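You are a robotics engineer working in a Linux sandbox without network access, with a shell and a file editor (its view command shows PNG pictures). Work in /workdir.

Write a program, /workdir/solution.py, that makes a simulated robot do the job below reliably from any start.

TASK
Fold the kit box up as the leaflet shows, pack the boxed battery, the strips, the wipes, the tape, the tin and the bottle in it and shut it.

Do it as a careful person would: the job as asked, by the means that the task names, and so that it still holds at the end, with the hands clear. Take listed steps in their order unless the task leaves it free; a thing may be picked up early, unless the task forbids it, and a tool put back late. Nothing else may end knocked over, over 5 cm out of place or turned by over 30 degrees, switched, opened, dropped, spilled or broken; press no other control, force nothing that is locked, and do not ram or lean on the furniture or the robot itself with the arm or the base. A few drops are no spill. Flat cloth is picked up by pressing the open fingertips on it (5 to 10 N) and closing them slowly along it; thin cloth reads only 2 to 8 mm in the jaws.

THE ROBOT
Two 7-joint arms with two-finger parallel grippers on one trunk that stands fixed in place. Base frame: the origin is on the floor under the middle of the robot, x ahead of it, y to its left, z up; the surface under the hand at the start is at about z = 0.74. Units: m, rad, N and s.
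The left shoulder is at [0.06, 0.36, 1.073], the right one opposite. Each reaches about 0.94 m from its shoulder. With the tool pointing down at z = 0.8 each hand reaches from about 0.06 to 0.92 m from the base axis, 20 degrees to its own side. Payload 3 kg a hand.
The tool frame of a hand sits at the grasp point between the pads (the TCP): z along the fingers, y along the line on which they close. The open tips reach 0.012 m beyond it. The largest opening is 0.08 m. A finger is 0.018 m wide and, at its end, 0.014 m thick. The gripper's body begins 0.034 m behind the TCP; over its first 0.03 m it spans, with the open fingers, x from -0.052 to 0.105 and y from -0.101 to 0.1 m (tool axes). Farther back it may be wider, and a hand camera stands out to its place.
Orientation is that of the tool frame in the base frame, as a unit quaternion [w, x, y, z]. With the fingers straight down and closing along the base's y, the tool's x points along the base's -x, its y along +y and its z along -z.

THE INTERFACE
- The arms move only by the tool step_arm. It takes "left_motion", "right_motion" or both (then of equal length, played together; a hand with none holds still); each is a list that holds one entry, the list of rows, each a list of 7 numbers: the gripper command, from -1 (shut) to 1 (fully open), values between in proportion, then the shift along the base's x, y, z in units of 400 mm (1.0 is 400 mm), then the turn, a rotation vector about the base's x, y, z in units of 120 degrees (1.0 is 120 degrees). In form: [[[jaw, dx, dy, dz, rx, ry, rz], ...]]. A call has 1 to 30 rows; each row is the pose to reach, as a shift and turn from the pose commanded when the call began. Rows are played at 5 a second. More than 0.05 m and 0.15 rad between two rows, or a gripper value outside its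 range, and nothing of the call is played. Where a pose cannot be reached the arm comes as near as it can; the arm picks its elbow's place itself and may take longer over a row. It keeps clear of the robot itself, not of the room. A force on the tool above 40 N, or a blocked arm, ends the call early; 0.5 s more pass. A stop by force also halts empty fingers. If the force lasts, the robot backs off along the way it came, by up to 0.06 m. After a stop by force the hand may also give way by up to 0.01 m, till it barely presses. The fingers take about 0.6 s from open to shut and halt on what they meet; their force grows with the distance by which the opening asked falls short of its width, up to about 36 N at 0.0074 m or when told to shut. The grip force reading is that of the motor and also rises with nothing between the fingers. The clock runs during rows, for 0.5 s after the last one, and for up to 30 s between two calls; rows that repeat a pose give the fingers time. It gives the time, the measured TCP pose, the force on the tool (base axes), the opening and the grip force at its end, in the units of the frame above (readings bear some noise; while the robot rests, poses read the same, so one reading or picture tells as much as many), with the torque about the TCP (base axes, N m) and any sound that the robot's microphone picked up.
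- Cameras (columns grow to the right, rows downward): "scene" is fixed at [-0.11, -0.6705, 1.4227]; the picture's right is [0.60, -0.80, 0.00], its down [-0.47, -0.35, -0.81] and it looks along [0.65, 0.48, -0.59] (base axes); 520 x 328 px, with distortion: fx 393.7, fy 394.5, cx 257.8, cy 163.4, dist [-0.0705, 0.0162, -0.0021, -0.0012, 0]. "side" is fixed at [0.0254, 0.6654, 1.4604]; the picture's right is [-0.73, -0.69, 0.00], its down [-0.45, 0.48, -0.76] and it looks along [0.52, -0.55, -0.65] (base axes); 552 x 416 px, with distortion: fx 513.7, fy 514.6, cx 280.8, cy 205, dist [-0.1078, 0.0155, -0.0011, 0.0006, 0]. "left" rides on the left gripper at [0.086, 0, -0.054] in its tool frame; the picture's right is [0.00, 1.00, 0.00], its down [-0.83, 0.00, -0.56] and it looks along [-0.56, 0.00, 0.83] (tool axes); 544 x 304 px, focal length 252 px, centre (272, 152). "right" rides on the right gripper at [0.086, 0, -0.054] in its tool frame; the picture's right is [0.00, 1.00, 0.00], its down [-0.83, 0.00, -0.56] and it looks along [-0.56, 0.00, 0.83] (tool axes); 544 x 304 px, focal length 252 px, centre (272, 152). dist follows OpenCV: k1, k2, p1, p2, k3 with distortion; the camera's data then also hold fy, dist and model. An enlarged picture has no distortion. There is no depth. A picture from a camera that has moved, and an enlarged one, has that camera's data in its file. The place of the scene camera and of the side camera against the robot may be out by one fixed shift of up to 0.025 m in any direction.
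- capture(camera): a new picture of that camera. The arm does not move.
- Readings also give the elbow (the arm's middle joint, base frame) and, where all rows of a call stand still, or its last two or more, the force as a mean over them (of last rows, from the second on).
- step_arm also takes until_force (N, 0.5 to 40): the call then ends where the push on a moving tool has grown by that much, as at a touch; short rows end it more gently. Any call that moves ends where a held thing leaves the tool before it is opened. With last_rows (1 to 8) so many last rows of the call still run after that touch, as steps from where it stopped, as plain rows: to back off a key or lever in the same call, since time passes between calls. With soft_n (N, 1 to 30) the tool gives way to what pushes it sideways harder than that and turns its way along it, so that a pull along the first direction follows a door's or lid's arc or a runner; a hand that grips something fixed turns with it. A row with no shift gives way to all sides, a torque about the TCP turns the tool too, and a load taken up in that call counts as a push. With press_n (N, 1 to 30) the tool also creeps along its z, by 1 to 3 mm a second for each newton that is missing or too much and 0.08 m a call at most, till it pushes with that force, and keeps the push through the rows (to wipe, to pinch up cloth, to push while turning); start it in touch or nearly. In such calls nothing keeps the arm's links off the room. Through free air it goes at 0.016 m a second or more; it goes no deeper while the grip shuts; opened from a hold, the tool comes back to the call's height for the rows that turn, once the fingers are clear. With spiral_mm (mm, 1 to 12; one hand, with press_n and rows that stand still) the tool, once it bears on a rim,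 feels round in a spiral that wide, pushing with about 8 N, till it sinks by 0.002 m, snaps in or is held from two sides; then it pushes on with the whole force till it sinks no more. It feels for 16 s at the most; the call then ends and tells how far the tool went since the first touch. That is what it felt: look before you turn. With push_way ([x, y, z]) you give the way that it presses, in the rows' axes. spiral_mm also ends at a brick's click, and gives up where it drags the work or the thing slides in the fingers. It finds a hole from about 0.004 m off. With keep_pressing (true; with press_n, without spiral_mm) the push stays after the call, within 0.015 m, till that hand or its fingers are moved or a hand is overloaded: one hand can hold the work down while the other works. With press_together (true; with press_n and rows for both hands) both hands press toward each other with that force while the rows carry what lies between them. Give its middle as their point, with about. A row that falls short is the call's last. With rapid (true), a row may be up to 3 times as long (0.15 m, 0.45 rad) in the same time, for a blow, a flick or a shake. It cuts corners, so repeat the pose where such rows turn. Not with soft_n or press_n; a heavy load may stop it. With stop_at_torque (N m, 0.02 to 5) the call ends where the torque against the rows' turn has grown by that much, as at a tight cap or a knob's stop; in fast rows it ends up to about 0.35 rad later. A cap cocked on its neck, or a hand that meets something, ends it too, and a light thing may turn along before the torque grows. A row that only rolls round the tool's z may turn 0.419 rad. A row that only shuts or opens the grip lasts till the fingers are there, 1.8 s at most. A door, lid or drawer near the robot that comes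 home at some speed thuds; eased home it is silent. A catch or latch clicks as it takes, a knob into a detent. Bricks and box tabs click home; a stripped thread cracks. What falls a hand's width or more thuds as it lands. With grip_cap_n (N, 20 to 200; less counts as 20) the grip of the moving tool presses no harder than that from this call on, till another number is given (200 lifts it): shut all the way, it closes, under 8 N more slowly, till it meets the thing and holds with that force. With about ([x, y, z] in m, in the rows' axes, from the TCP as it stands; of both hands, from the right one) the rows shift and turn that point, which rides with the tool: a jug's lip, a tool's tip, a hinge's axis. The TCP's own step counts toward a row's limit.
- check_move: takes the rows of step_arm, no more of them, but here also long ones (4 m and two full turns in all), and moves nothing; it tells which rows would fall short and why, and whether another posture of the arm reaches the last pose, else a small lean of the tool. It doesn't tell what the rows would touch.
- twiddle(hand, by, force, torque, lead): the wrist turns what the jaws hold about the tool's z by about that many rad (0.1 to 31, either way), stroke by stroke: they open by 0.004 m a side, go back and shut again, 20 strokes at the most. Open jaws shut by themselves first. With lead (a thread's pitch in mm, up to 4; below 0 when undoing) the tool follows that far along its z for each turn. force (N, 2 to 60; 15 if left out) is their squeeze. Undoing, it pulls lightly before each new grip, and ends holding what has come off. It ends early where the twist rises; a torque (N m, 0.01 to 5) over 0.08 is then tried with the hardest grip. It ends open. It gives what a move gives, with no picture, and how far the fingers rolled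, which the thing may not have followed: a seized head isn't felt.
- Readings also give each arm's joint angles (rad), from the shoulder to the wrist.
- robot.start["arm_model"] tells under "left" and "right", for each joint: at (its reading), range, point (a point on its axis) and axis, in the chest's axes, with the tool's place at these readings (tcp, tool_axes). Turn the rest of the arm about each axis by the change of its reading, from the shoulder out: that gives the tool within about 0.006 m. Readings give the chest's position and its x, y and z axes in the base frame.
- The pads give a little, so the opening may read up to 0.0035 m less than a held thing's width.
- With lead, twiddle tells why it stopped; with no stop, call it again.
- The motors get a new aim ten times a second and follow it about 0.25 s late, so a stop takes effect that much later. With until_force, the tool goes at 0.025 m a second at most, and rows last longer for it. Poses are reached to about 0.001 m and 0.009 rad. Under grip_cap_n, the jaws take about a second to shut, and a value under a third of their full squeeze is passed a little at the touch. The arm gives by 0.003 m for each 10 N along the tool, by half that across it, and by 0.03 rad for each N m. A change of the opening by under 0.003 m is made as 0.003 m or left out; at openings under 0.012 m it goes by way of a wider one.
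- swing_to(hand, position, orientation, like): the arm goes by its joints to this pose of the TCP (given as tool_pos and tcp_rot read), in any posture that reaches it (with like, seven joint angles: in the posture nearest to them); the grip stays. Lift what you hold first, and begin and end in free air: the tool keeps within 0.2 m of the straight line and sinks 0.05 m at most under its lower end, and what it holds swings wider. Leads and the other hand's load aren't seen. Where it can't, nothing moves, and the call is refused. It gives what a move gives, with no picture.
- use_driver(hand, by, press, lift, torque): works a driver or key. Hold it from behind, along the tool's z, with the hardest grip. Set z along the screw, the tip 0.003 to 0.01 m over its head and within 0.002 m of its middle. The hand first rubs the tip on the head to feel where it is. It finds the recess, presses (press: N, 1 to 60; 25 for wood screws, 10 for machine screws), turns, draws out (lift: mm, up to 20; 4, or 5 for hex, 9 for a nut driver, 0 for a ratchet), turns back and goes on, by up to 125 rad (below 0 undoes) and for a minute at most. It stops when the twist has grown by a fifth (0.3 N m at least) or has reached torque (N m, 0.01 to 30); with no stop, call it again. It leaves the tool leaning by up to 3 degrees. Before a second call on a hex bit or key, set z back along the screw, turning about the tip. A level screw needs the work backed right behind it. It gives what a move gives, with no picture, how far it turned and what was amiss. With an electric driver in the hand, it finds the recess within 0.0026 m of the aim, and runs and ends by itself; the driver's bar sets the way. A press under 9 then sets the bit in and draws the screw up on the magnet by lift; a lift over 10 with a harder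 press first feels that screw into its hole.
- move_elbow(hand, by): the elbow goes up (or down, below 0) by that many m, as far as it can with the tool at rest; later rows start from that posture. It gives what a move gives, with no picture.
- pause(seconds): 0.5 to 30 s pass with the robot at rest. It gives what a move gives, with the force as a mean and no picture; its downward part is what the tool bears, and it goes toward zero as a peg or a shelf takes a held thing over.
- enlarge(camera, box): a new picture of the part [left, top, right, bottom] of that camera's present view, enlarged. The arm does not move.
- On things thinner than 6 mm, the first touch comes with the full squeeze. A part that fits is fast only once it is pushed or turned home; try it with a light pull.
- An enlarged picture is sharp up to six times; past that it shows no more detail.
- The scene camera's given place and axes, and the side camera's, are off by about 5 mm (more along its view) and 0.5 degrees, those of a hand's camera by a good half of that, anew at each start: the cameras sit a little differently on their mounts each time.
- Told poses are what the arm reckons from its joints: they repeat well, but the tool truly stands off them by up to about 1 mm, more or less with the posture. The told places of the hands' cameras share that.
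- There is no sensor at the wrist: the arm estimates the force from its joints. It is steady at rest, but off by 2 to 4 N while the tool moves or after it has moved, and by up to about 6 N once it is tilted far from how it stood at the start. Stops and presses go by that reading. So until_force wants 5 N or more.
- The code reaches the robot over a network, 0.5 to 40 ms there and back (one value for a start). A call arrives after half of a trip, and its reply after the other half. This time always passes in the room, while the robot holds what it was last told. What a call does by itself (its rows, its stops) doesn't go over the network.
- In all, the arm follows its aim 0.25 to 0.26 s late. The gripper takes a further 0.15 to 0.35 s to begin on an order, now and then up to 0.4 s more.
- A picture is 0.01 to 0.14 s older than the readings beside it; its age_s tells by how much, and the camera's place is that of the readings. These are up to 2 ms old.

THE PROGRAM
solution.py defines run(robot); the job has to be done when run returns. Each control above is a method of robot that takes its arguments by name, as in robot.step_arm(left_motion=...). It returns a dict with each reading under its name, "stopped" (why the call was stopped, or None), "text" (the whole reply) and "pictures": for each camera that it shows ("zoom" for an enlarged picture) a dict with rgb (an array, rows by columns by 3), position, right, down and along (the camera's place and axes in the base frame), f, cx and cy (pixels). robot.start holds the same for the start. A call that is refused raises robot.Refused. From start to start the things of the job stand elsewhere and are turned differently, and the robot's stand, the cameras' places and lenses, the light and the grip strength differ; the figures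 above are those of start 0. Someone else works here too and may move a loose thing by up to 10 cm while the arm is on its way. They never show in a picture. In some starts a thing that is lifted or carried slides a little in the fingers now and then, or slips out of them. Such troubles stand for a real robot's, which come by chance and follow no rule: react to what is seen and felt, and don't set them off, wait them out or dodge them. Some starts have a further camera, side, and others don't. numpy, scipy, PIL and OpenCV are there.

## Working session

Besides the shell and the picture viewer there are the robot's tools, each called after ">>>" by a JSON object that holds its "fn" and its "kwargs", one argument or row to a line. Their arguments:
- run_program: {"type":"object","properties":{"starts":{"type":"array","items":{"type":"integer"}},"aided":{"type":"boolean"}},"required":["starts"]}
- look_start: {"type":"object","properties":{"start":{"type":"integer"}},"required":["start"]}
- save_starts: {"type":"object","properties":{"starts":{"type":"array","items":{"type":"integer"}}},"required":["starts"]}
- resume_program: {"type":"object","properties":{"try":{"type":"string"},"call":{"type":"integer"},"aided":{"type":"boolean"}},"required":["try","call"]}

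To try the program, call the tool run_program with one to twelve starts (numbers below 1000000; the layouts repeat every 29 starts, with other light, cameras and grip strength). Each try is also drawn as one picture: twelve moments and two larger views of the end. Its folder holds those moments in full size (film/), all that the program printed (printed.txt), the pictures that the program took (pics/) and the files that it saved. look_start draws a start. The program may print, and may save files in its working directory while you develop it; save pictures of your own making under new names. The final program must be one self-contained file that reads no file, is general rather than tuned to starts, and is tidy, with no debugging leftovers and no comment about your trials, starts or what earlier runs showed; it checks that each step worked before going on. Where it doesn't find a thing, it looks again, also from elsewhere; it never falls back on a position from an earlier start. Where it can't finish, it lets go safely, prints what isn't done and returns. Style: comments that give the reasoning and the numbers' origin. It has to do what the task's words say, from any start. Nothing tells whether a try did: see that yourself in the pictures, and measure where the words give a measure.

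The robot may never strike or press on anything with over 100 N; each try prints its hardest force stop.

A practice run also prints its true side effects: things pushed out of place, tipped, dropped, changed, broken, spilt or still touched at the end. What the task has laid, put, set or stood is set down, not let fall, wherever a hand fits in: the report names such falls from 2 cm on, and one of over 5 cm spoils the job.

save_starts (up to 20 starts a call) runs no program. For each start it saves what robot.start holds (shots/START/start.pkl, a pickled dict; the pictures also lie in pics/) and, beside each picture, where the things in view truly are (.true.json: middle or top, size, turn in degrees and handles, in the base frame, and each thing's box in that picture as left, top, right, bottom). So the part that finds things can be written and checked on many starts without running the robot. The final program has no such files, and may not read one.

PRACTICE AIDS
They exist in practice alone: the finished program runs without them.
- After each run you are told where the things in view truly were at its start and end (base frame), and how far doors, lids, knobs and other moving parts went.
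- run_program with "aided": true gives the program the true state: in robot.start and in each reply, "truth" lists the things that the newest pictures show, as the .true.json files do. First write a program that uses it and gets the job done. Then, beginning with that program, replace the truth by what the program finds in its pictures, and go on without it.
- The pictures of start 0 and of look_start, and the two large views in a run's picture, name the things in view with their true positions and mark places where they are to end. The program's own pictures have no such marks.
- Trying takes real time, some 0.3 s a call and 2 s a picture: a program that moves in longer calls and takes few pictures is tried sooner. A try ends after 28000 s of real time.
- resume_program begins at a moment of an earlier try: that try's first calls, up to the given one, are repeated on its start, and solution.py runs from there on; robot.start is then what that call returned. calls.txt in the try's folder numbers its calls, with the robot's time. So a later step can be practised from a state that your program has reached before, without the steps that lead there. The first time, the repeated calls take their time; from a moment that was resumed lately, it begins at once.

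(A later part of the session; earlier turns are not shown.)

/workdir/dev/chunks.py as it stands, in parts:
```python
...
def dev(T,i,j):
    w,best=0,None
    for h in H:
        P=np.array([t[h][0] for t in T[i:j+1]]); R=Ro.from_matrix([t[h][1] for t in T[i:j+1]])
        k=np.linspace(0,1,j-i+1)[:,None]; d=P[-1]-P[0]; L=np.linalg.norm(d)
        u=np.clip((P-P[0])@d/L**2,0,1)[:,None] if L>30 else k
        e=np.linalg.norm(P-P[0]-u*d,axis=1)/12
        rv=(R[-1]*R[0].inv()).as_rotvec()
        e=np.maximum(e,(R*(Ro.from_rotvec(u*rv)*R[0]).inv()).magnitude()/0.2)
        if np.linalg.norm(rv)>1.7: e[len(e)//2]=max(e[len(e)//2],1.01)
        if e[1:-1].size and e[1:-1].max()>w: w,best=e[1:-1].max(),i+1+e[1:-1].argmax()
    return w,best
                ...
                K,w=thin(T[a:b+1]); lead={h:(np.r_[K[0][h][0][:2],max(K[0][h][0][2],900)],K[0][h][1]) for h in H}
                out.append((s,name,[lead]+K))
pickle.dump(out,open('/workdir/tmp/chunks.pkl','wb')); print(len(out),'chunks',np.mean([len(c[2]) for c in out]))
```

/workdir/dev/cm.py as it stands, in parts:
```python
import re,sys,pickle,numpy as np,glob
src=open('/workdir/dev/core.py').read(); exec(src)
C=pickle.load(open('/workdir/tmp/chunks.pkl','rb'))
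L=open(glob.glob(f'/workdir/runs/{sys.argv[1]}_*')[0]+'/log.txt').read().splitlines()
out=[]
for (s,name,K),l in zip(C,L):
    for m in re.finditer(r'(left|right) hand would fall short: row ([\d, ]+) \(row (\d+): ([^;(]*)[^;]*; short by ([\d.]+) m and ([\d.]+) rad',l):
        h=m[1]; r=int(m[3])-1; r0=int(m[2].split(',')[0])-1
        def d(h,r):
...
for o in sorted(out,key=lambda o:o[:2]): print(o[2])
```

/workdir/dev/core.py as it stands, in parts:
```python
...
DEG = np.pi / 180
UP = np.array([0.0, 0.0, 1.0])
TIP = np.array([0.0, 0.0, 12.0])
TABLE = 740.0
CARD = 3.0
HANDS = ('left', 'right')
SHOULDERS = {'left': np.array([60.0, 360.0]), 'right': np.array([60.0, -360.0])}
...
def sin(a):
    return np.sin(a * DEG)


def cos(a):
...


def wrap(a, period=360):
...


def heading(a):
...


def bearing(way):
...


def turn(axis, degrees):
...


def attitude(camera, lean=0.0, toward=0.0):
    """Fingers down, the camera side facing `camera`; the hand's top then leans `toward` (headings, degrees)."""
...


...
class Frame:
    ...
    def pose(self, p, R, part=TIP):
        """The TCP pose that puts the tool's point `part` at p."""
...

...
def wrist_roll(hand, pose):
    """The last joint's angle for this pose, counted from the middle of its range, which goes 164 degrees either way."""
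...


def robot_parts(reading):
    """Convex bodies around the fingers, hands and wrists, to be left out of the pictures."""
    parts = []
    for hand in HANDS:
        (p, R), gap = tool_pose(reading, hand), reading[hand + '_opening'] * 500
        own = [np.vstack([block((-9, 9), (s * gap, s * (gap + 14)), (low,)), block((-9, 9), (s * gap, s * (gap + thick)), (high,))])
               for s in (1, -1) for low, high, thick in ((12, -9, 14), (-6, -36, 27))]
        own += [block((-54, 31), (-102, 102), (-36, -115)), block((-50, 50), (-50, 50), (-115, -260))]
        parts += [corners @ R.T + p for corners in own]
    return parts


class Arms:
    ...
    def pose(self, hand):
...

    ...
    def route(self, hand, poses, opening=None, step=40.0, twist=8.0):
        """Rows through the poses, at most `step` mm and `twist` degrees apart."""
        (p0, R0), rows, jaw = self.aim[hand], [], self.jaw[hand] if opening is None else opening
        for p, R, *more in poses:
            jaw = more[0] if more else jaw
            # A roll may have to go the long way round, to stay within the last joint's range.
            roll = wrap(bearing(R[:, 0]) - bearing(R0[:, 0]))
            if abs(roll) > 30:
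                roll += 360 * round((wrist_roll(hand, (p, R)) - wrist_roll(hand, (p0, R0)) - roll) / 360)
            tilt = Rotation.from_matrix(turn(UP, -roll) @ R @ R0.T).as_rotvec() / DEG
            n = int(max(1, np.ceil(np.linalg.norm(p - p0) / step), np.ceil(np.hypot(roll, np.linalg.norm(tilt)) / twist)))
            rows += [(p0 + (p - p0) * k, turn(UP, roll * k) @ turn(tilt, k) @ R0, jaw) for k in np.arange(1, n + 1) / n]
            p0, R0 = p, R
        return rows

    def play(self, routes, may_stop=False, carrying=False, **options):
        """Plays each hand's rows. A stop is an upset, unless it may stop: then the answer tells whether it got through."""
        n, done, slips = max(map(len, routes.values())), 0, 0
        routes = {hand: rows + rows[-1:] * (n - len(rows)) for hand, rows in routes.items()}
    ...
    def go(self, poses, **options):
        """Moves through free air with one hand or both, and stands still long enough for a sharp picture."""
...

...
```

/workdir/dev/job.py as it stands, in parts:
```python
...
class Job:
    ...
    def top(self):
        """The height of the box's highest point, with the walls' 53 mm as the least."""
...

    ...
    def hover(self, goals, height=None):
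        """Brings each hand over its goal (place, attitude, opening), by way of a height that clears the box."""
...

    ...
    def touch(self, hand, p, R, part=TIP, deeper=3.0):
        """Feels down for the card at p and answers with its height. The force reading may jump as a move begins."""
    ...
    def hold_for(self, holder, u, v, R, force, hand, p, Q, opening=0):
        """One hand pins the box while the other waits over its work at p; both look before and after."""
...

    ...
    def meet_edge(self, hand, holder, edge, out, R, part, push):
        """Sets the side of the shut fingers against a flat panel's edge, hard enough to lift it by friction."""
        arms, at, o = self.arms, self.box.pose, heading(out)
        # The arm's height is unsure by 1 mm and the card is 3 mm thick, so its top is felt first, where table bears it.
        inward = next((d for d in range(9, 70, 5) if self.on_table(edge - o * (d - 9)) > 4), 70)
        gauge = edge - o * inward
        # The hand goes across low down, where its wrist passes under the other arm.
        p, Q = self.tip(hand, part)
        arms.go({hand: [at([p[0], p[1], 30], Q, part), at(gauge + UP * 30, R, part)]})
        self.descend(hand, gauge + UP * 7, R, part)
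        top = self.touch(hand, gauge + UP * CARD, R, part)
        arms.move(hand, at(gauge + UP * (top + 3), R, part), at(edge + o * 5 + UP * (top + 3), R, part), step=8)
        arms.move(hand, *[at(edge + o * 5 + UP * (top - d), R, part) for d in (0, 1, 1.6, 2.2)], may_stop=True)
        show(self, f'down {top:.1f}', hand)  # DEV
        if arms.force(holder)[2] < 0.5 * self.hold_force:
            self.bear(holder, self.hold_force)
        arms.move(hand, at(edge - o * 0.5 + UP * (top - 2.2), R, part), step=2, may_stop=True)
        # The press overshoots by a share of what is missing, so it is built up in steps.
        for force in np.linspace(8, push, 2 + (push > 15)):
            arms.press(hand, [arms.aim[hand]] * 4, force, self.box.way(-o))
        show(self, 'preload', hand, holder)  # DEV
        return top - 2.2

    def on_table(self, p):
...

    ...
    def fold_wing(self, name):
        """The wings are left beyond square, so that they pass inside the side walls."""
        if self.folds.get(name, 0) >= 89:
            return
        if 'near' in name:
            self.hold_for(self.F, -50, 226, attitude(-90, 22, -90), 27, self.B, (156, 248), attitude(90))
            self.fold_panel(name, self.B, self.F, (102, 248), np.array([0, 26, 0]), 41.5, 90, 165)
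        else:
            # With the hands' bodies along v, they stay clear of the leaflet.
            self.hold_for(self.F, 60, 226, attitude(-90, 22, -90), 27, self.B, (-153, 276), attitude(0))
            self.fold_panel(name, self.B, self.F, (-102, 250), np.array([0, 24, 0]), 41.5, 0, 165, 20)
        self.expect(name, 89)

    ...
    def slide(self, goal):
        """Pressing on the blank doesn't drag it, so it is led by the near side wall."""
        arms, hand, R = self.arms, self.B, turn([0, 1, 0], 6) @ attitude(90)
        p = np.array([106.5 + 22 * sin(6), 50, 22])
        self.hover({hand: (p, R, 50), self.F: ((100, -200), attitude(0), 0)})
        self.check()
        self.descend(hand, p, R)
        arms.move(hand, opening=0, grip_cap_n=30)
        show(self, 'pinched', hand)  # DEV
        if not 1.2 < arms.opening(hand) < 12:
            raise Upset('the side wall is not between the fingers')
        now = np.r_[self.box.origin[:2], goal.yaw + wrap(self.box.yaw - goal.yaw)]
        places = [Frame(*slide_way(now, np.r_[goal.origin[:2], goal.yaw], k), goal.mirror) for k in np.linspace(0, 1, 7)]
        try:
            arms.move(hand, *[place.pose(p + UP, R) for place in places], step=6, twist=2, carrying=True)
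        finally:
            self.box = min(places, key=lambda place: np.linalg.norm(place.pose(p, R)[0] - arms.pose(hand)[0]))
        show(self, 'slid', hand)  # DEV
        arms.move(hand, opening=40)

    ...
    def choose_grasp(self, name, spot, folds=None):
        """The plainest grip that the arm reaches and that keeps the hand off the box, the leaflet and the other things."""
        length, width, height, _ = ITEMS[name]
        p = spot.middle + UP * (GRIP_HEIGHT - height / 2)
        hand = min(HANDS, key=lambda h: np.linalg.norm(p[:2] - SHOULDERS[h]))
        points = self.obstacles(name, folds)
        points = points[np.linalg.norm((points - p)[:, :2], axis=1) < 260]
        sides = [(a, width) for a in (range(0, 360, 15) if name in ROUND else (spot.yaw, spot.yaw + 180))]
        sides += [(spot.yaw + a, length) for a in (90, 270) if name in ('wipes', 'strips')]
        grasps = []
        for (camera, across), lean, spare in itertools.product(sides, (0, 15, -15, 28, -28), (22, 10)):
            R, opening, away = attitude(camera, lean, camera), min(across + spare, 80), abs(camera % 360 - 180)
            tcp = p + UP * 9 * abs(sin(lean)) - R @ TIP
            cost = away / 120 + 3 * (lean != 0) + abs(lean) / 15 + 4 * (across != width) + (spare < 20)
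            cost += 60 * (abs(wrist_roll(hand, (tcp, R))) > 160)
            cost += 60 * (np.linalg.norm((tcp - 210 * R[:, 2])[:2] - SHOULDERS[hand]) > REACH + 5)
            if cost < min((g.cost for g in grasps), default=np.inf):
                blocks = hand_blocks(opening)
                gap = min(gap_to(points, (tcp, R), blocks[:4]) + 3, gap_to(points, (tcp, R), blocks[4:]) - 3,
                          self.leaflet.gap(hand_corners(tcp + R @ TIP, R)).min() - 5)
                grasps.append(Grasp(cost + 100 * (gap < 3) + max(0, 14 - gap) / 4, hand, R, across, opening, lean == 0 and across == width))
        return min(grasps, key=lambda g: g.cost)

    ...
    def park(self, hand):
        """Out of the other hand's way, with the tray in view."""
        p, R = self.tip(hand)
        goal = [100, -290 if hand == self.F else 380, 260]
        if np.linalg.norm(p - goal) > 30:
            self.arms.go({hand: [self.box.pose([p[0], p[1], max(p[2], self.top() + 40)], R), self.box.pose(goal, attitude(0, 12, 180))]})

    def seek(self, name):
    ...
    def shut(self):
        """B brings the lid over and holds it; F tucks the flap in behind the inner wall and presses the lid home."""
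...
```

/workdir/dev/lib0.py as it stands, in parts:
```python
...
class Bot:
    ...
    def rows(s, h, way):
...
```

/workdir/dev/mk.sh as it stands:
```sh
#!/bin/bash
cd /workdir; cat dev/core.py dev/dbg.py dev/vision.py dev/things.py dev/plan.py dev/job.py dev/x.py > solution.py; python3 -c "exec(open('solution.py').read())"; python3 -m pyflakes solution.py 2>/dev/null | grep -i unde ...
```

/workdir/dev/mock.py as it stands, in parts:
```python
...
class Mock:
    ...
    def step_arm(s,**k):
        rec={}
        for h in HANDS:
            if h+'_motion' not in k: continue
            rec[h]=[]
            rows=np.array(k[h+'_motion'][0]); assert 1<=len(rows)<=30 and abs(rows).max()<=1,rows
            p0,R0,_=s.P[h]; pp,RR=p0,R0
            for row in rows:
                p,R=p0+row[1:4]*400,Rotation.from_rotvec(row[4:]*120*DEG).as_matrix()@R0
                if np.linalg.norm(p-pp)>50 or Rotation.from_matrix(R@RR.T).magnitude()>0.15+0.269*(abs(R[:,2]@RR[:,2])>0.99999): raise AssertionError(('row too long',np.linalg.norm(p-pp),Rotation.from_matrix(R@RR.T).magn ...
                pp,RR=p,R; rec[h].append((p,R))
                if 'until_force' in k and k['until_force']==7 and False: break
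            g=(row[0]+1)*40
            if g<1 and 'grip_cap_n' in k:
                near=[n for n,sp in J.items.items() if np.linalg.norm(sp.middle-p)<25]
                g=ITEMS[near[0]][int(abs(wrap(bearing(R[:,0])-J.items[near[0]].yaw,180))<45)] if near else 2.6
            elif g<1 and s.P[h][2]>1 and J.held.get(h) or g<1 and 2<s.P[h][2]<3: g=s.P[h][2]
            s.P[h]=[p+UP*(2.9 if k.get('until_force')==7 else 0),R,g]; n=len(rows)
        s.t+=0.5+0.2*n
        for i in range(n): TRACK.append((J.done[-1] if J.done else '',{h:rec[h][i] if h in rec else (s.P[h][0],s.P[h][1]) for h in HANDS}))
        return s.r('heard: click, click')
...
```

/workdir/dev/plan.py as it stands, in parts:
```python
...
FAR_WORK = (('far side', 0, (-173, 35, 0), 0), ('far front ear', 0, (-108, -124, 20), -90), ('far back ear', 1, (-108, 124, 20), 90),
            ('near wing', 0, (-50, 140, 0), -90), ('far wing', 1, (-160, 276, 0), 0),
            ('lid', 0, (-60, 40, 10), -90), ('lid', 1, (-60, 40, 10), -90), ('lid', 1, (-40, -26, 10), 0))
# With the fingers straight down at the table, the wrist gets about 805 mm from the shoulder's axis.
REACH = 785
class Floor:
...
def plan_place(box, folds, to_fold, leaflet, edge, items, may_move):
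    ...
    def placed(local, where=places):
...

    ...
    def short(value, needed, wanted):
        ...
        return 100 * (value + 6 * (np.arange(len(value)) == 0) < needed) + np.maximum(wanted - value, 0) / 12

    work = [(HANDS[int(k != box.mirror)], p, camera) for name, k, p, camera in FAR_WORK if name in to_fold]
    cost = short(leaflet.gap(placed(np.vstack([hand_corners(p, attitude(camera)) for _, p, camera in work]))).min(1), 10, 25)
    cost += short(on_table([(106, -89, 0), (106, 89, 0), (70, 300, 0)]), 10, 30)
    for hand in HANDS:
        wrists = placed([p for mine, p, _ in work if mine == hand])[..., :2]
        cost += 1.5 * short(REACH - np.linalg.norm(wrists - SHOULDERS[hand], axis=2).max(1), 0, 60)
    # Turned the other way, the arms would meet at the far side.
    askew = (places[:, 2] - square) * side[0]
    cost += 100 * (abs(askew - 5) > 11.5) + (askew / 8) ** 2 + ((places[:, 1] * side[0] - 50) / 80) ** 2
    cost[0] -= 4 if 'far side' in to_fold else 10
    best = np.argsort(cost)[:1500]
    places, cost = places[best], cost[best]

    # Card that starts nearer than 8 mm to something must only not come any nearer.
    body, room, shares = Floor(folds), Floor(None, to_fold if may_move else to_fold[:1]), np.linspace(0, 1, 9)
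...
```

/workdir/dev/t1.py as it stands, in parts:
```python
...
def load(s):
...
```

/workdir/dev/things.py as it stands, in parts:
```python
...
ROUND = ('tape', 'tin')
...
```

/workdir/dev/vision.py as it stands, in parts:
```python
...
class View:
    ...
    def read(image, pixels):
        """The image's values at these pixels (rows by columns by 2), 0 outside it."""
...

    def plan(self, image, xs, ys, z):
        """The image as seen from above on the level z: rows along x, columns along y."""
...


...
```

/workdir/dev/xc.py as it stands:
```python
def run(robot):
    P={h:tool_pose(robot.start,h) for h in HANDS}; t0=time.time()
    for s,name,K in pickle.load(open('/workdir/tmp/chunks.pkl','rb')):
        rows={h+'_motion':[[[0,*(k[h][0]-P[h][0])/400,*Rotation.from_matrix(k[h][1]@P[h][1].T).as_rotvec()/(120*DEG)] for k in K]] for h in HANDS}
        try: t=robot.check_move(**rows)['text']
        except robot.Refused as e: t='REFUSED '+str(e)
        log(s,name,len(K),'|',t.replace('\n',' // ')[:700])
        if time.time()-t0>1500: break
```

```bash
cd /workdir && python3 - <<'EOF'
s=open('dev/core.py').read()
def rep(a,b):
    global s
    assert s.count(a)>=1,a
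    s=s.replace(a,b)
rep('''def robot_parts(reading):''','''def stretch(hand, pose):
    """How far the wrist is from the shoulder's axis, and how near it may come before the elbow is folded right up."""
    wrist = pose[0] - WRIST * pose[1][:, 2]
    return np.linalg.norm(wrist[:2] - SHOULDERS[hand]), np.interp(wrist[2], (992, 1020, 1050, 1110, 1160, 1240), (215, 256, 266, 266, 250, 215))


def eased(hand, p, R):
    """The pose, leaning away from the shoulder about the fingertips if it is too near for the arm."""
    reach, least = stretch(hand, (p, R))
    lean = turn(heading(bearing(p[:2] - SHOULDERS[hand]) + 90), np.clip(least - reach, 0, 110) / (WRIST + TIP[2]) / DEG)
    return p + R @ TIP - lean @ R @ TIP, lean @ R


def robot_parts(reading):''')
rep("TABLE = 740.0\n","WRIST = 207.0\nTABLE = 740.0\n")
rep("rows += [(p0 + (p - p0) * k, turn(UP, roll * k) @ turn(tilt, k) @ R0, jaw) for k in np.arange(1, n + 1) / n]\n            p0, R0 = p, R\n",
"""rows += [(*eased(hand, p0 + (p - p0) * k, turn(UP, roll * k) @ turn(tilt, k) @ R0), jaw) for k in np.arange(1, n + 1) / n]
            p0, R0 = p, R
""")
rep('''        (p0, R0), rows, jaw = self.aim[hand], [], self.jaw[hand] if opening is None else opening
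        for p, R, *more in poses:
            jaw = more[0] if more else jaw
''','''        (p0, R0), rows, jaw = self.aim[hand], [], self.jaw[hand] if opening is None else opening
        for p, R, *more in poses:
            jaw = more[0] if more else jaw
''')
a=s.index("            n = int(max(1, np.ceil(np.linalg.norm(p - p0) / step)"); b=s.index("        return rows\n")
s=s[:a]+'''            n = int(max(1, np.ceil(np.linalg.norm(p - p0) / step), np.ceil(np.hypot(roll, np.linalg.norm(tilt)) / twist)))
            for n in (n, 2 * n, 4 * n):
                way = [eased(hand, p0 + (p - p0) * k, turn(UP, roll * k) @ turn(tilt, k) @ R0) for k in np.arange(n + 1) / n]
                if all(np.trace(a[1].T @ b[1]) > 1 + 2 * cos(8.4) for a, b in zip(way, way[1:])):
                    break
            rows += [(*pose, jaw) for pose in way[1:]]
            p0, R0 = p, R
'''+s[b:]
open('dev/core.py','w').write(s)

s=open('dev/job.py').read()
rep("""            cost += 60 * (np.linalg.norm((tcp - 210 * R[:, 2])[:2] - SHOULDERS[hand]) > REACH + 5)
""","""            cost += 60 * (not 220 < stretch(hand, (tcp, R))[0] < REACH + 5)
""")
rep("""        inward = next((d for d in range(9, 70, 5) if self.on_table(edge - o * (d - 9)) > 4), 70)
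        gauge = edge - o * inward
""","""        overhang = self.on_table(edge) < -15
        gauge = edge - o * (-12 if overhang else 9 + np.clip(4 - self.on_table(edge), 0, 20))
""")
rep("""        top = self.touch(hand, gauge + UP * CARD, R, part)
""","""        top = 0 if overhang else self.touch(hand, gauge + UP * CARD, R, part)
""")
rep("self.hold_for(self.F, -50, 226,","self.hold_for(self.F, -82, 224,")
rep("self.hold_for(self.F, 60, 226,","self.hold_for(self.F, 78, 224,")
rep("(-102, 250), np.array([0, 24, 0])","(-102, 248), np.array([0, 26, 0])")
rep("""        self.hover({hand: (p, R, 50), self.F: ((100, -200), attitude(0), 0)})
""","""        self.park(self.F)
        self.hover({hand: (p, R, 50)})
""")
rep("""        goal = [100, -290 if hand == self.F else 380, 260]
        if np.linalg.norm(p - goal) > 30:
            self.arms.go({hand: [self.box.pose([p[0], p[1], max(p[2], self.top() + 40)], R), self.box.pose(goal, attitude(0, 12, 180))]})
""","""        goal = np.array([max(380, self.box.origin[0] - 100), SHOULDERS[hand][1] + 40 * np.sign(SHOULDERS[hand][1]), TABLE + 290])
        if np.linalg.norm(self.arms.aim[hand][0] - goal) > 30:
            self.arms.go({hand: [self.box.pose([p[0], p[1], max(p[2], self.top() + 40)], R), (goal, attitude(180, 12, 0))]})
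""")
open('dev/job.py','w').write(s)
s=open('dev/plan.py').read()
rep("('near wing', 0, (-50, 140, 0), -90)","('near wing', 0, (-82, 140, 0), -90)")
rep("# With the fingers straight down at the table","""# Where they come nearest to the shoulders.
NEAR_WORK = (('near front ear', 0, (108, -124, 0)), ('near wing', 1, (166, 274, 0)), ('lid', 1, (0, 300, 0)))
# With the fingers straight down at the table""")
rep("""    # Turned the other way""","""    for name, k, p in NEAR_WORK:
        reach = np.linalg.norm(placed([p])[:, 0, :2] - SHOULDERS[HANDS[int(k != box.mirror)]], axis=1)
        cost += 1.5 * short(reach, 226, 270) * (name in to_fold)
    # Turned the other way""")
open('dev/plan.py','w').write(s)
s=open('dev/xc.py').read()
a=s.index("        rows={"); b=s.index("        try:")
s=s[:a]+'''        rows={}
        for h in HANDS:
            out,last=[],np.zeros(3)
            for k in K:
                rv=Rotation.from_matrix(k[h][1]@P[h][1].T).as_rotvec(); n=np.linalg.norm(rv)+1e-9
                last=min((rv,rv*(1-2*np.pi/n)),key=lambda r:np.linalg.norm(r-last))
                out.append([0,*(k[h][0]-P[h][0])/400,*last/(120*DEG)])
            rows[h+'_motion']=[out]
'''+s[b:]
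open('dev/xc.py','w').write(s)
s=open('dev/chunks.py').read()
rep("np.linalg.norm(rv)>1.7","np.linalg.norm(rv)>0.7")
open('dev/chunks.py','w').write(s)
EOF
dev/mk.sh; python3 dev/mock.py 24 -v | cut -c1-150 | tail -22 | head -14; ls shots/24 shots/24/pics
```

```text
00:04:43
aside battery [755.  114.  748.5] 0 1.301892852734049
grasp battery [885. 107. 748.] 117 cost 60.5 left 117 70 True
!!!! UPSET there is no room to take the battery ['step', 'make_room', 'put_aside', 'pick']
==== back #228 t=477
   #229 heard: click, click
   #230 heard: click, click
   #231 heard: click, click
plan [516.  48.] 180 ['battery'] -10.0
aside battery [755.  114.  748.5] 0 1.301892852734049
grasp battery [885. 107. 748.] 117 cost 60.5 left 117 70 True
!!!! UPSET there is no room to take the battery ['step', 'make_room', 'put_aside', 'pick']
==== back #231 t=481
   #232 heard: click, click
   #233 heard: click, click
shots/24:
pics
start.pkl

shots/24/pics:
000_left.json
000_left.png
000_left.true.json
000_right.json
000_right.png
000_right.true.json
000_scene.json
000_scene.png
000_scene.true.json
000_side.json
000_side.png
000_side.true.json
```

View /workdir/shots/24/pics/000_scene.png

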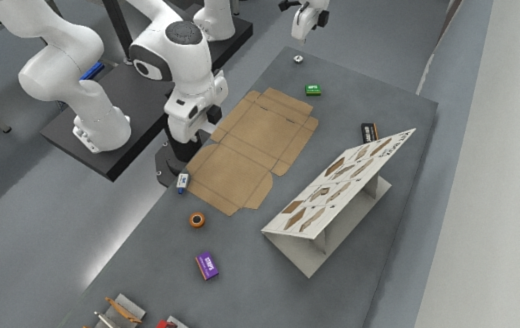

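```bash
cd /workdir && python3 - <<'EOF'
import pickle,numpy as np
L=pickle.load(open('tmp/lay.pkl','rb'))
print(L[24])
for s in range(29):
    o,yaw,c,a,edge,items=L[s]
    print(s,[(n,round(min(np.linalg.norm(v[0][:2]-np.array([60,360*k])) for k in(1,-1)))) for n,v in items.items() if not 270<min(np.linalg.norm(v[0][:2]-np.array([60,360*k])) for k in(1,-1))<770],[n for n in('battery','strips','wipes','tape','tin','bottle') if n not in items],end='; ')
EOF
```

```text
(array([540., -55., 740.]), 178.0, array([ 869.76683126, -223.61926541]), np.float64(-15.08805777862284), (np.float64(380.0), 0), {'battery': (array([885., 107., 748.]), 117.0, 1), 'strips': (array([ 638., -566.,  748.]), -31.0, 1), 'wipes': (array([610., 209., 749.]), 32.0, 1), 'tape': (array([ 536., -470.,  750.]), 71.0, 1), 'tin': (array([479., 349., 749.]), 94.0, 1), 'bottle': (array([ 418., -393.,  749.]), -64.0, 1)})
0 [] []; 1 [] []; 2 [] []; 3 [] []; 4 [] []; 5 [] []; 6 [('tape', 226)] []; 7 [('wipes', 791)] []; 8 [] []; 9 [] []; 10 [] []; 11 [] []; 12 [] []; 13 [('strips', 789)] []; 14 [] []; 15 [] []; 16 [] []; 17 [('bottle', 803)] []; 18 [('bottle', 251)] []; 19 [] []; 20 [] []; 21 [] []; 22 [('wipes', 799)] []; 23 [] []; 24 [('battery', 863)] []; 25 [] []; 26 [('strips', 771)] []; 27 [] []; 28 [] []; 
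```

```bash
cd /workdir && python3 - <<'EOF'
s=open('dev/job.py').read()
def rep(a,b):
    global s
    assert s.count(a)>=1,a
    s=s.replace(a,b)
rep("""        sides = [(a, width) for a in (range(0, 360, 15) if name in ROUND else (spot.yaw, spot.yaw + 180))]
        sides += [(spot.yaw + a, length) for a in (90, 270) if name in ('wipes', 'strips')]
        grasps = []
        for (camera, across), lean, spare in itertools.product(sides, (0, 15, -15, 28, -28), (22, 10)):
            R, opening, away = attitude(camera, lean, camera), min(across + spare, 80), abs(camera % 360 - 180)
            tcp = p + UP * 9 * abs(sin(lean)) - R @ TIP
            cost = away / 120 + 3 * (lean != 0) + abs(lean) / 15 + 4 * (across != width) + (spare < 20)
""","""        # A carton that is gripped askew turns into line as the fingers shut.
        sides = [(a, width, 0) for a in range(0, 360, 15) if name in ROUND]
        sides += [(spot.yaw + a + skew, width, skew) for a in (0, 180) for skew in (0, 16, -16) if name not in ROUND]
        sides += [(spot.yaw + a, length, 0) for a in (90, 270) if name in ('wipes', 'strips')]
        grasps = []
        for (camera, across, skew), lean, spare in itertools.product(sides, (0, 15, -15, 28, -28), (22, 10)):
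            R, opening = attitude(camera, lean, camera), min(across + spare + abs(skew) / 2, 80)
            tcp = p + UP * 9 * abs(sin(lean)) - R @ TIP
            cost = abs(wrap(camera - 180)) / 120 + 3 * (lean != 0) + abs(lean) / 15 + 4 * (across != width) + 5 * (skew != 0) + (spare < 20)
""")
rep("""            cost += 60 * (not 220 < stretch(hand, (tcp, R))[0] < REACH + 5)
""","""            reach = stretch(hand, (tcp, R))[0]
            cost += 60 * (not 220 < reach < REACH + 5) + max(0, reach - REACH + 20) / 4
""")
open('dev/job.py','w').write(s)
EOF
cat > dev/allmock.sh <<'EOF'
cd /workdir; dev/mk.sh; (for k in 0 1; do python3 dev/mock.py $(seq $k 2 28) -v > tmp/m$k.txt 2>&1 & done; wait; cat tmp/m[01].txt | grep '!!!!\|Trace\|Error\| done ' | cut -c1-150 | grep -v 'done 19')
python3 dev/chunks.py $(seq 0 28); cat dev/core.py dev/dbg.py dev/xc.py > solution.py
EOF
bash dev/allmock.sh; cat tmp/m[01].txt | awk '/^plan/{p=$0} /^aside/{a=a" "$2} / done /{print $1,$6,p,a; a=""}' | sort -n | sed 's/plan//; s/\[\]//' | tr '\n' ';'
```

```text
00:05:23
711 chunks 13.850914205344585
0 t=686  [428.   0.] 189  -8.3 ;1 t=684  [508.  12.] 180  -9.1 ;2 t=725  [444.  12.] 189  -8.5  strips wipes;3 t=687  [548. 108.] 180  -8.0 ;4 t=707  [596. -60.] 0  -7.9  tape;5 t=687  [468. -24.] 186  -8.6 ;6 t=684  [412. 108.] 177  -9.3 ;7 t=702  [564. -72.] -3  -9.2  wipes;8 t=686  [508.  48.] 180  -10.0 ;9 t=689  [492.  12.] 180  -9.8 ;10 t=686  [436. -24.] 192  -6.9 ;11 t=673  [483. 124.] 178  -9.1 ;12 t=706  [452.  60.] 180  -10.0  wipes;13 t=704  [540.  96.] 180  -9.7  strips;14 t=687  [532.   0.] 183  -9.5 ;15 t=688  [452. -24.] 189  -7.9 ;16 t=701  [556.  84.] 180  -9.0  bottle;17 t=710  [508.  36.] 183  -8.8  bottle;18 t=698  [460.  48.] 180  -10.0  strips;19 t=702  [508.  48.] 180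  -10.0  bottle;20 t=685  [516.  48.] 180  -10.0 ;21 t=693  [564. 120.] 189  -4.4 ;22 t=748  [524. 132.] 174  -8.3  bottle strips wipes;23 t=686  [476.  24.] 180  -9.9 ;24 t=728  [516.  48.] 180  -10.0  wipes battery;25 t=687  [468.  24.] 183  -9.5 ;26 t=709  [476.  48.] 180  -10.0  strips;27 t=685  [460.  24.] 186  -9.3 ;28 t=704  [548.  12.] 180  -8.3  battery;
```

>>> {"fn": "run_program", "kwargs": {
  "starts": [29],
  "aided": true
}}

```text
start 29: the program ran to its end; ended at 5 s after 711 calls; force stops 0; side effects: none; picture: runs/060_start29/film.png
truly, at the start (base frame, m): kit box middle [0.446, -0.032, 0.741], turned -158.0 degrees; boxed battery middle [0.569, 0.376, 0.748], turned -137.0 degrees; kit box inside top [0.446, -0.034, 0.743], turned -158.0 degrees; strips middle [0.537, -0.457, 0.748], turned -13.0 degrees; wipes middle [0.529, 0.225, 0.749], turned -56.0 degrees; tape middle [0.355, -0.427, 0.75], turned -60.0 degrees; tin middle [0.647, 0.205, 0.749], turned 153.0 degrees; bottle middle [0.628, -0.455, 0.749], turned -126.0 degrees; kit box lid flap middle [0.569, -0.336, 0.741], turned to 0.0 degrees (shut 90.0, open 0.0); kit box right lid wing middle [0.418, -0.288, 0.741], turned to 0.0 degrees (shut 90.0, open 0.0); kit box lid middle [0.53, -0.239, 0.741], turned to 0.0 degrees (shut 90.0, open 0.0); kit box left front ear middle [0.524, 0.124, 0.741], turned to -0.0 degrees (shut 90.0, open 0.0); kit box wall top middle [0.392, 0.1, 0.741], turned to -0.0 degrees (shut 90.0, open 0.0); kit box front wall middle [0.403, 0.074, 0.741], turned to -0.0 degrees (shut 90.0, open 0.0); kit box inner wall middle [0.382, 0.126, 0.741], turned to -0.0 degrees (shut 90.0, open 0.0); kit box left lid wing middle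 [0.643, -0.196, 0.741], turned to 0.0 degrees (shut 90.0, open 0.0)
truly, at the end (base frame, m): kit box middle [0.446, -0.032, 0.741], turned -158.0 degrees; boxed battery middle [0.569, 0.376, 0.748], turned -137.0 degrees; kit box inside top [0.446, -0.034, 0.743], turned -158.0 degrees; strips middle [0.537, -0.457, 0.748], turned -13.0 degrees; wipes middle [0.529, 0.225, 0.749], turned -56.0 degrees; tape middle [0.355, -0.427, 0.75], turned -60.0 degrees; tin middle [0.647, 0.205, 0.749], turned 153.0 degrees; bottle middle [0.628, -0.455, 0.749], turned -126.0 degrees; kit box lid flap middle [0.569, -0.336, 0.741], turned to 0.0 degrees (shut 90.0, open 0.0); kit box right lid wing middle [0.418, -0.288, 0.741], turned to 0.0 degrees (shut 90.0, open 0.0); kit box lid middle [0.53, -0.239, 0.741], turned to 0.0 degrees (shut 90.0, open 0.0); kit box left front ear middle [0.524, 0.124, 0.741], turned to -0.0 degrees (shut 90.0, open 0.0); kit box wall top middle [0.392, 0.1, 0.741], turned to -0.0 degrees (shut 90.0, open 0.0); kit box front wall middle [0.403, 0.074, 0.741], turned to -0.0 degrees (shut 90.0, open 0.0); kit box inner wall middle [0.382, 0.126, 0.741], turned to -0.0 degrees (shut 90.0, open 0.0); kit box left lid wing middle [0.643, -0.196, 0.741], turned to 0.0 degrees (shut 90.0, open 0.0)
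truly, parts that move: kit box lid flap turns from 90 (shut) to 0 (open) degrees: 0 at the start, 0 to 0 on the way, 0 at the end; kit box right lid wing turns from 90 (shut) to 0 (open) degrees: 0 at the start, 0 to 0 on the way, 0 at the end; kit box lid turns from 90 (shut) to 0 (open) degrees: 0 at the start, 0 to 0 on the way, 0 at the end; kit box left front ear turns from 90 (shut) to 0 (open) degrees: -0 at the start, -0 to -0 on the way, -0 at the end; kit box wall top turns from 90 (shut) to 0 (open) degrees: -0 at the start, -0 to -0 on the way, -0 at the end; kit box front wall turns from 90 (shut) to 0 (open) degrees: -0 at the start, -0 to -0 on the way, -0 at the end; kit box inner wall turns from 90 (shut) to 0 (open) degrees: -0 at the start, -0 to -0 on the way, -0 at the end; kit box left lid wing turns from 90 (shut) to 0 (open) degrees: 0 at the start, 0 to 0 on the way, 0 at the end
```

```bash
cd /workdir && python3 dev/cm.py 060 2>/dev/null; grep -c REFUSED runs/060*/log.txt
```

```text
18 bottle     r rows 7/11 joint 4  96mm 1d r(310,-384,177) c219 w-1 l2
 1 far back ear r rows 1,2,3,4,5,6,7,8,9,10,11,12,13,14,15/15 joint 2, 7  73mm 39d r(433,-74,148) c360 w97 l4
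 3 far back ear r rows 1,2,3,4,5,6,7,8,10/15 joint 2, 7  105mm 46d r(473,22,148) c360 w92 l4
 8 far back ear r rows 1,2,3,4,5,6,7,8,10/15 joint 2, 7  85mm 42d r(433,-38,148) c0 w94 l4
 9 far back ear r rows 1,2,3,4,5,6,7,8,9,10/15 joint 2, 7  74mm 40d r(417,-74,148) c0 w96 l4
12 far back ear r rows 1,2,3,4,5,6,7,8,10/15 joint 2, 7  96mm 45d r(377,-26,148) c0 w88 l4
13 far back ear r rows 1,2,3,4,5,6,7,8,9,10/15 joint 2, 7  101mm 46d r(465,10,148) c360 w93 l4
17 far back ear r rows 1,2,3,4,5,6,7,8,9,10,11,12,13,14,15/15 joint 2, 7  75mm 39d r(438,-54,148) c3 w99 l4
18 far back ear r rows 1,2,3,4,5,6,7,8,10/15 joint 2, 7  91mm 43d r(385,-38,148) c360 w90 l4
19 far back ear r rows 1,2,3,4,5,6,7,8,10/15 joint 2, 7  85mm 42d r(433,-38,148) c0 w94 l4
20 far back ear r rows 1,2,3,4,5,6,7,8,9,10,11,12,13,14,15/15 joint 2, 7  84mm 42d r(441,-38,148) c360 w95 l4
24 far back ear r rows 1,2,3,4,5,6,7,8,10/15 joint 2, 7  84mm 42d r(441,-38,148) c0 w95 l4
25 far back ear r rows 1,2,3,4,5,6,7,8,9,10,11,12,13,14,15/15 joint 2, 7  76mm 39d r(398,-66,148) c3 w97 l4
26 far back ear r rows 1,2,3,4,5,6,7,8,10/15 joint 2, 7  89mm 43d r(401,-38,148) c0 w92 l4
27 far back ear r rows 1,2,3,4,5,6,7,8,9,10/15 joint 2, 7  71mm 36d r(394,-69,148) c6 w100 l4
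 7 far back ear l rows 1,2,3,4,5,6,7,8,9,10,11,12,13,14,15/15 joint 7  57mm 47d l(494,18,148) c357 w-100 l4
16 far back ear r rows 1,2,3,4,5,6,7,8,10/15 joint 7  95mm 45d r(481,-2,148) c360 w95 l4
23 far back ear r rows 1,2,3,4,5,6,7,8,9,10/15 joint 7  80mm 42d r(401,-62,148) c360 w94 l4
28 far back ear r rows 1,2,3,4,5,6,7,8,9,10/15 joint 7  70mm 39d r(473,-74,148) c0 w100 l4
 5 near wing  r rows 8,9,10,11,12/20 joint 4  61mm 0d r(347,-286,0) c276 w37 lnan
 0 near wing  r rows 14,15/20 other arm 41mm 0d r(385,-284,11) c279 w41 lnan l(543,-204,5) c99 w13 l22
 2 near wing  r rows 14/20 other arm 43mm 0d r(401,-272,11) c279 w40 lnan l(559,-192,5) c99 w12 l22
10 near wing  r rows 8,14,16/20 other arm 11mm 0d r(343,-297,0) c282 w45 lnan l(562,-222,5) c102 w16 l22
15 near wing  r rows 8,14,15,17/20 other arm 13mm 0d r(345,-292,0) c279 w41 lnan l(567,-228,5) c99 w13 l22
18 near wing  r rows 14/20 other arm 19mm 0d r(373,-226,11) c270 w22 lnan l(542,-172,5) c90 w3 l22
 6 tape       r rows 5,6,7,8/11 joint 4  142mm 7d r(286,-386,177) c180 w-38 l8
0
```

```bash
cd /workdir && python3 - <<'EOF'
s=open('dev/core.py').read()
def rep(a,b):
    global s
    assert s.count(a)>=1,a
    s=s.replace(a,b)
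rep("""    return np.linalg.norm(wrist[:2] - SHOULDERS[hand]), np.interp(wrist[2], (992, 1020, 1050, 1110, 1160, 1240), (215, 256, 266, 266, 250, 215))
""","""    # Folded up, the arm keeps joint 6 200 mm from the shoulder, and the hand's axis lies 88 mm beyond that joint.
    return np.linalg.norm(wrist[:2] - SHOULDERS[hand]), 88 + np.sqrt(max(204 ** 2 - (wrist[2] - 1073) ** 2, 135 ** 2))
""")
open('dev/core.py','w').write(s)
s=open('dev/job.py').read()
rep("""            reach = stretch(hand, (tcp, R))[0]
            cost += 60 * (not 220 < reach < REACH + 5) + max(0, reach - REACH + 20) / 4
""","""            reach, least = stretch(hand, (tcp, R))
            cost += 60 * (not least - 35 < reach < REACH + 5) + max(0, reach - REACH + 20, least - reach) / 4
""")
open('dev/job.py','w').write(s)
s=open('dev/plan.py').read()
rep("short(reach, 226, 270)","short(reach, 266, 310)")
open('dev/plan.py','w').write(s)
s=open('dev/xc.py').read()
rep("out,last=[],np.zeros(3)","out,last=[],UP*DEG*(wrist_roll(h,K[0][h])-wrist_roll(h,P[h]))")
open('dev/xc.py','w').write(s)
s=open('dev/chunks.py').read()
rep("""                out.append((s,name,[lead]+K))""","""                if name in('far back ear',): K=[]
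                if K: out.append((s,name,[lead]+K))""")
open('dev/chunks.py','w').write(s)
EOF
bash dev/allmock.sh; cat tmp/m[01].txt | awk '/^plan/{p=$0} /^aside/{a=a" "$2} / done /{print $1,$6,p,a; a=""}' | sort -n | sed 's/plan//; s/\[\]//' | tr '\n' ';'
```

```text
00:14:01
681 chunks 13.797356828193832
0 t=712  [452.  96.] 183  -9.5  wipes;1 t=684  [532.  48.] 174  -9.4 ;2 t=725  [444.  12.] 189  -8.5  strips wipes;3 t=687  [548. 108.] 180  -8.0 ;4 t=707  [596. -60.] 0  -7.9  tape;5 t=687  [476. -24.] 186  -8.6 ;6 t=703  [428. 108.] 174  -8.9  tape;7 t=702  [564. -72.] -3  -9.2  wipes;8 t=686  [516.  48.] 180  -10.0 ;9 t=687  [508.  12.] 183  -9.6 ;10 t=686  [444. -36.] 192  -6.6 ;11 t=673  [483. 124.] 178  -9.1 ;12 t=704  [460. 132.] 177  -8.8  wipes;13 t=704  [540.  96.] 180  -9.7  strips;14 t=687  [532.   0.] 183  -9.5 ;15 t=688  [468. -24.] 189  -7.9 ;16 t=701  [556.  84.] 180  -9.0  bottle;17 t=710  [508.  36.] 183  -8.8  bottle;18 t=698  [468.  48.] 183  -9.9  strips;19 t=702  [508.  48.] 180  -10.0  bottle;20 t=685  [516.  48.] 180  -10.0 ;21 t=693  [564. 120.] 189  -4.4 ;22 t=748  [524. 132.] 174  -8.3  bottle strips wipes;23 t=688  [476.  24.] 186  -9.3 ;24 t=728  [516.  48.] 180  -10.0  wipes battery;25 t=702  [484.   0.] 189  -8.3  bottle;26 t=707  [516.  36.] 183  -9.8  strips;27 t=685  [460.  24.] 186  -9.3 ;28 t=704  [548.  12.] 180  -8.3  battery;
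```

>>> {"fn": "run_program", "kwargs": {
  "starts": [29],
  "aided": true
}}

```text
start 29: the program ran to its end; ended at 5 s after 681 calls; force stops 0; side effects: none; picture: runs/061_start29/film.png
truly, at the start (base frame, m): kit box middle [0.446, -0.032, 0.741], turned -158.0 degrees; boxed battery middle [0.569, 0.376, 0.748], turned -137.0 degrees; kit box inside top [0.446, -0.034, 0.743], turned -158.0 degrees; strips middle [0.537, -0.457, 0.748], turned -13.0 degrees; wipes middle [0.529, 0.225, 0.749], turned -56.0 degrees; tape middle [0.355, -0.427, 0.75], turned -60.0 degrees; tin middle [0.647, 0.205, 0.749], turned 153.0 degrees; bottle middle [0.628, -0.455, 0.749], turned -126.0 degrees; kit box lid flap middle [0.569, -0.336, 0.741], turned to 0.0 degrees (shut 90.0, open 0.0); kit box right lid wing middle [0.418, -0.288, 0.741], turned to 0.0 degrees (shut 90.0, open 0.0); kit box lid middle [0.53, -0.239, 0.741], turned to 0.0 degrees (shut 90.0, open 0.0); kit box left front ear middle [0.524, 0.124, 0.741], turned to -0.0 degrees (shut 90.0, open 0.0); kit box wall top middle [0.392, 0.1, 0.741], turned to -0.0 degrees (shut 90.0, open 0.0); kit box front wall middle [0.403, 0.074, 0.741], turned to -0.0 degrees (shut 90.0, open 0.0); kit box inner wall middle [0.382, 0.126, 0.741], turned to -0.0 degrees (shut 90.0, open 0.0); kit box left lid wing middle [0.643, -0.196, 0.741], turned to 0.0 degrees (shut 90.0, open 0.0)
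truly, at the end (base frame, m): kit box middle [0.446, -0.032, 0.741], turned -158.0 degrees; boxed battery middle [0.569, 0.376, 0.748], turned -137.0 degrees; kit box inside top [0.446, -0.034, 0.743], turned -158.0 degrees; strips middle [0.537, -0.457, 0.748], turned -13.0 degrees; wipes middle [0.529, 0.225, 0.749], turned -56.0 degrees; tape middle [0.355, -0.427, 0.75], turned -60.0 degrees; tin middle [0.647, 0.205, 0.749], turned 153.0 degrees; bottle middle [0.628, -0.455, 0.749], turned -126.0 degrees; kit box lid flap middle [0.569, -0.336, 0.741], turned to 0.0 degrees (shut 90.0, open 0.0); kit box right lid wing middle [0.418, -0.288, 0.741], turned to 0.0 degrees (shut 90.0, open 0.0); kit box lid middle [0.53, -0.239, 0.741], turned to 0.0 degrees (shut 90.0, open 0.0); kit box left front ear middle [0.524, 0.124, 0.741], turned to -0.0 degrees (shut 90.0, open 0.0); kit box wall top middle [0.392, 0.1, 0.741], turned to -0.0 degrees (shut 90.0, open 0.0); kit box front wall middle [0.403, 0.074, 0.741], turned to -0.0 degrees (shut 90.0, open 0.0); kit box inner wall middle [0.382, 0.126, 0.741], turned to -0.0 degrees (shut 90.0, open 0.0); kit box left lid wing middle [0.643, -0.196, 0.741], turned to 0.0 degrees (shut 90.0, open 0.0)
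truly, parts that move: kit box lid flap turns from 90 (shut) to 0 (open) degrees: 0 at the start, 0 to 0 on the way, 0 at the end; kit box right lid wing turns from 90 (shut) to 0 (open) degrees: 0 at the start, 0 to 0 on the way, 0 at the end; kit box lid turns from 90 (shut) to 0 (open) degrees: 0 at the start, 0 to 0 on the way, 0 at the end; kit box left front ear turns from 90 (shut) to 0 (open) degrees: -0 at the start, -0 to -0 on the way, -0 at the end; kit box wall top turns from 90 (shut) to 0 (open) degrees: -0 at the start, -0 to -0 on the way, -0 at the end; kit box front wall turns from 90 (shut) to 0 (open) degrees: -0 at the start, -0 to -0 on the way, -0 at the end; kit box inner wall turns from 90 (shut) to 0 (open) degrees: -0 at the start, -0 to -0 on the way, -0 at the end; kit box left lid wing turns from 90 (shut) to 0 (open) degrees: 0 at the start, 0 to 0 on the way, 0 at the end
```

```bash
cd /workdir && python3 dev/cm.py 061 2>/dev/null; grep -c REFUSED runs/061*/log.txt
```

```text
 2 near wing  r rows 14/20 other arm 43mm 0d r(401,-272,11) c279 w40 lnan l(559,-192,5) c99 w12 l22
10 near wing  r rows 8,14/20 other arm 18mm 0d r(351,-309,0) c282 w47 lnan l(570,-234,5) c102 w16 l22
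0
```

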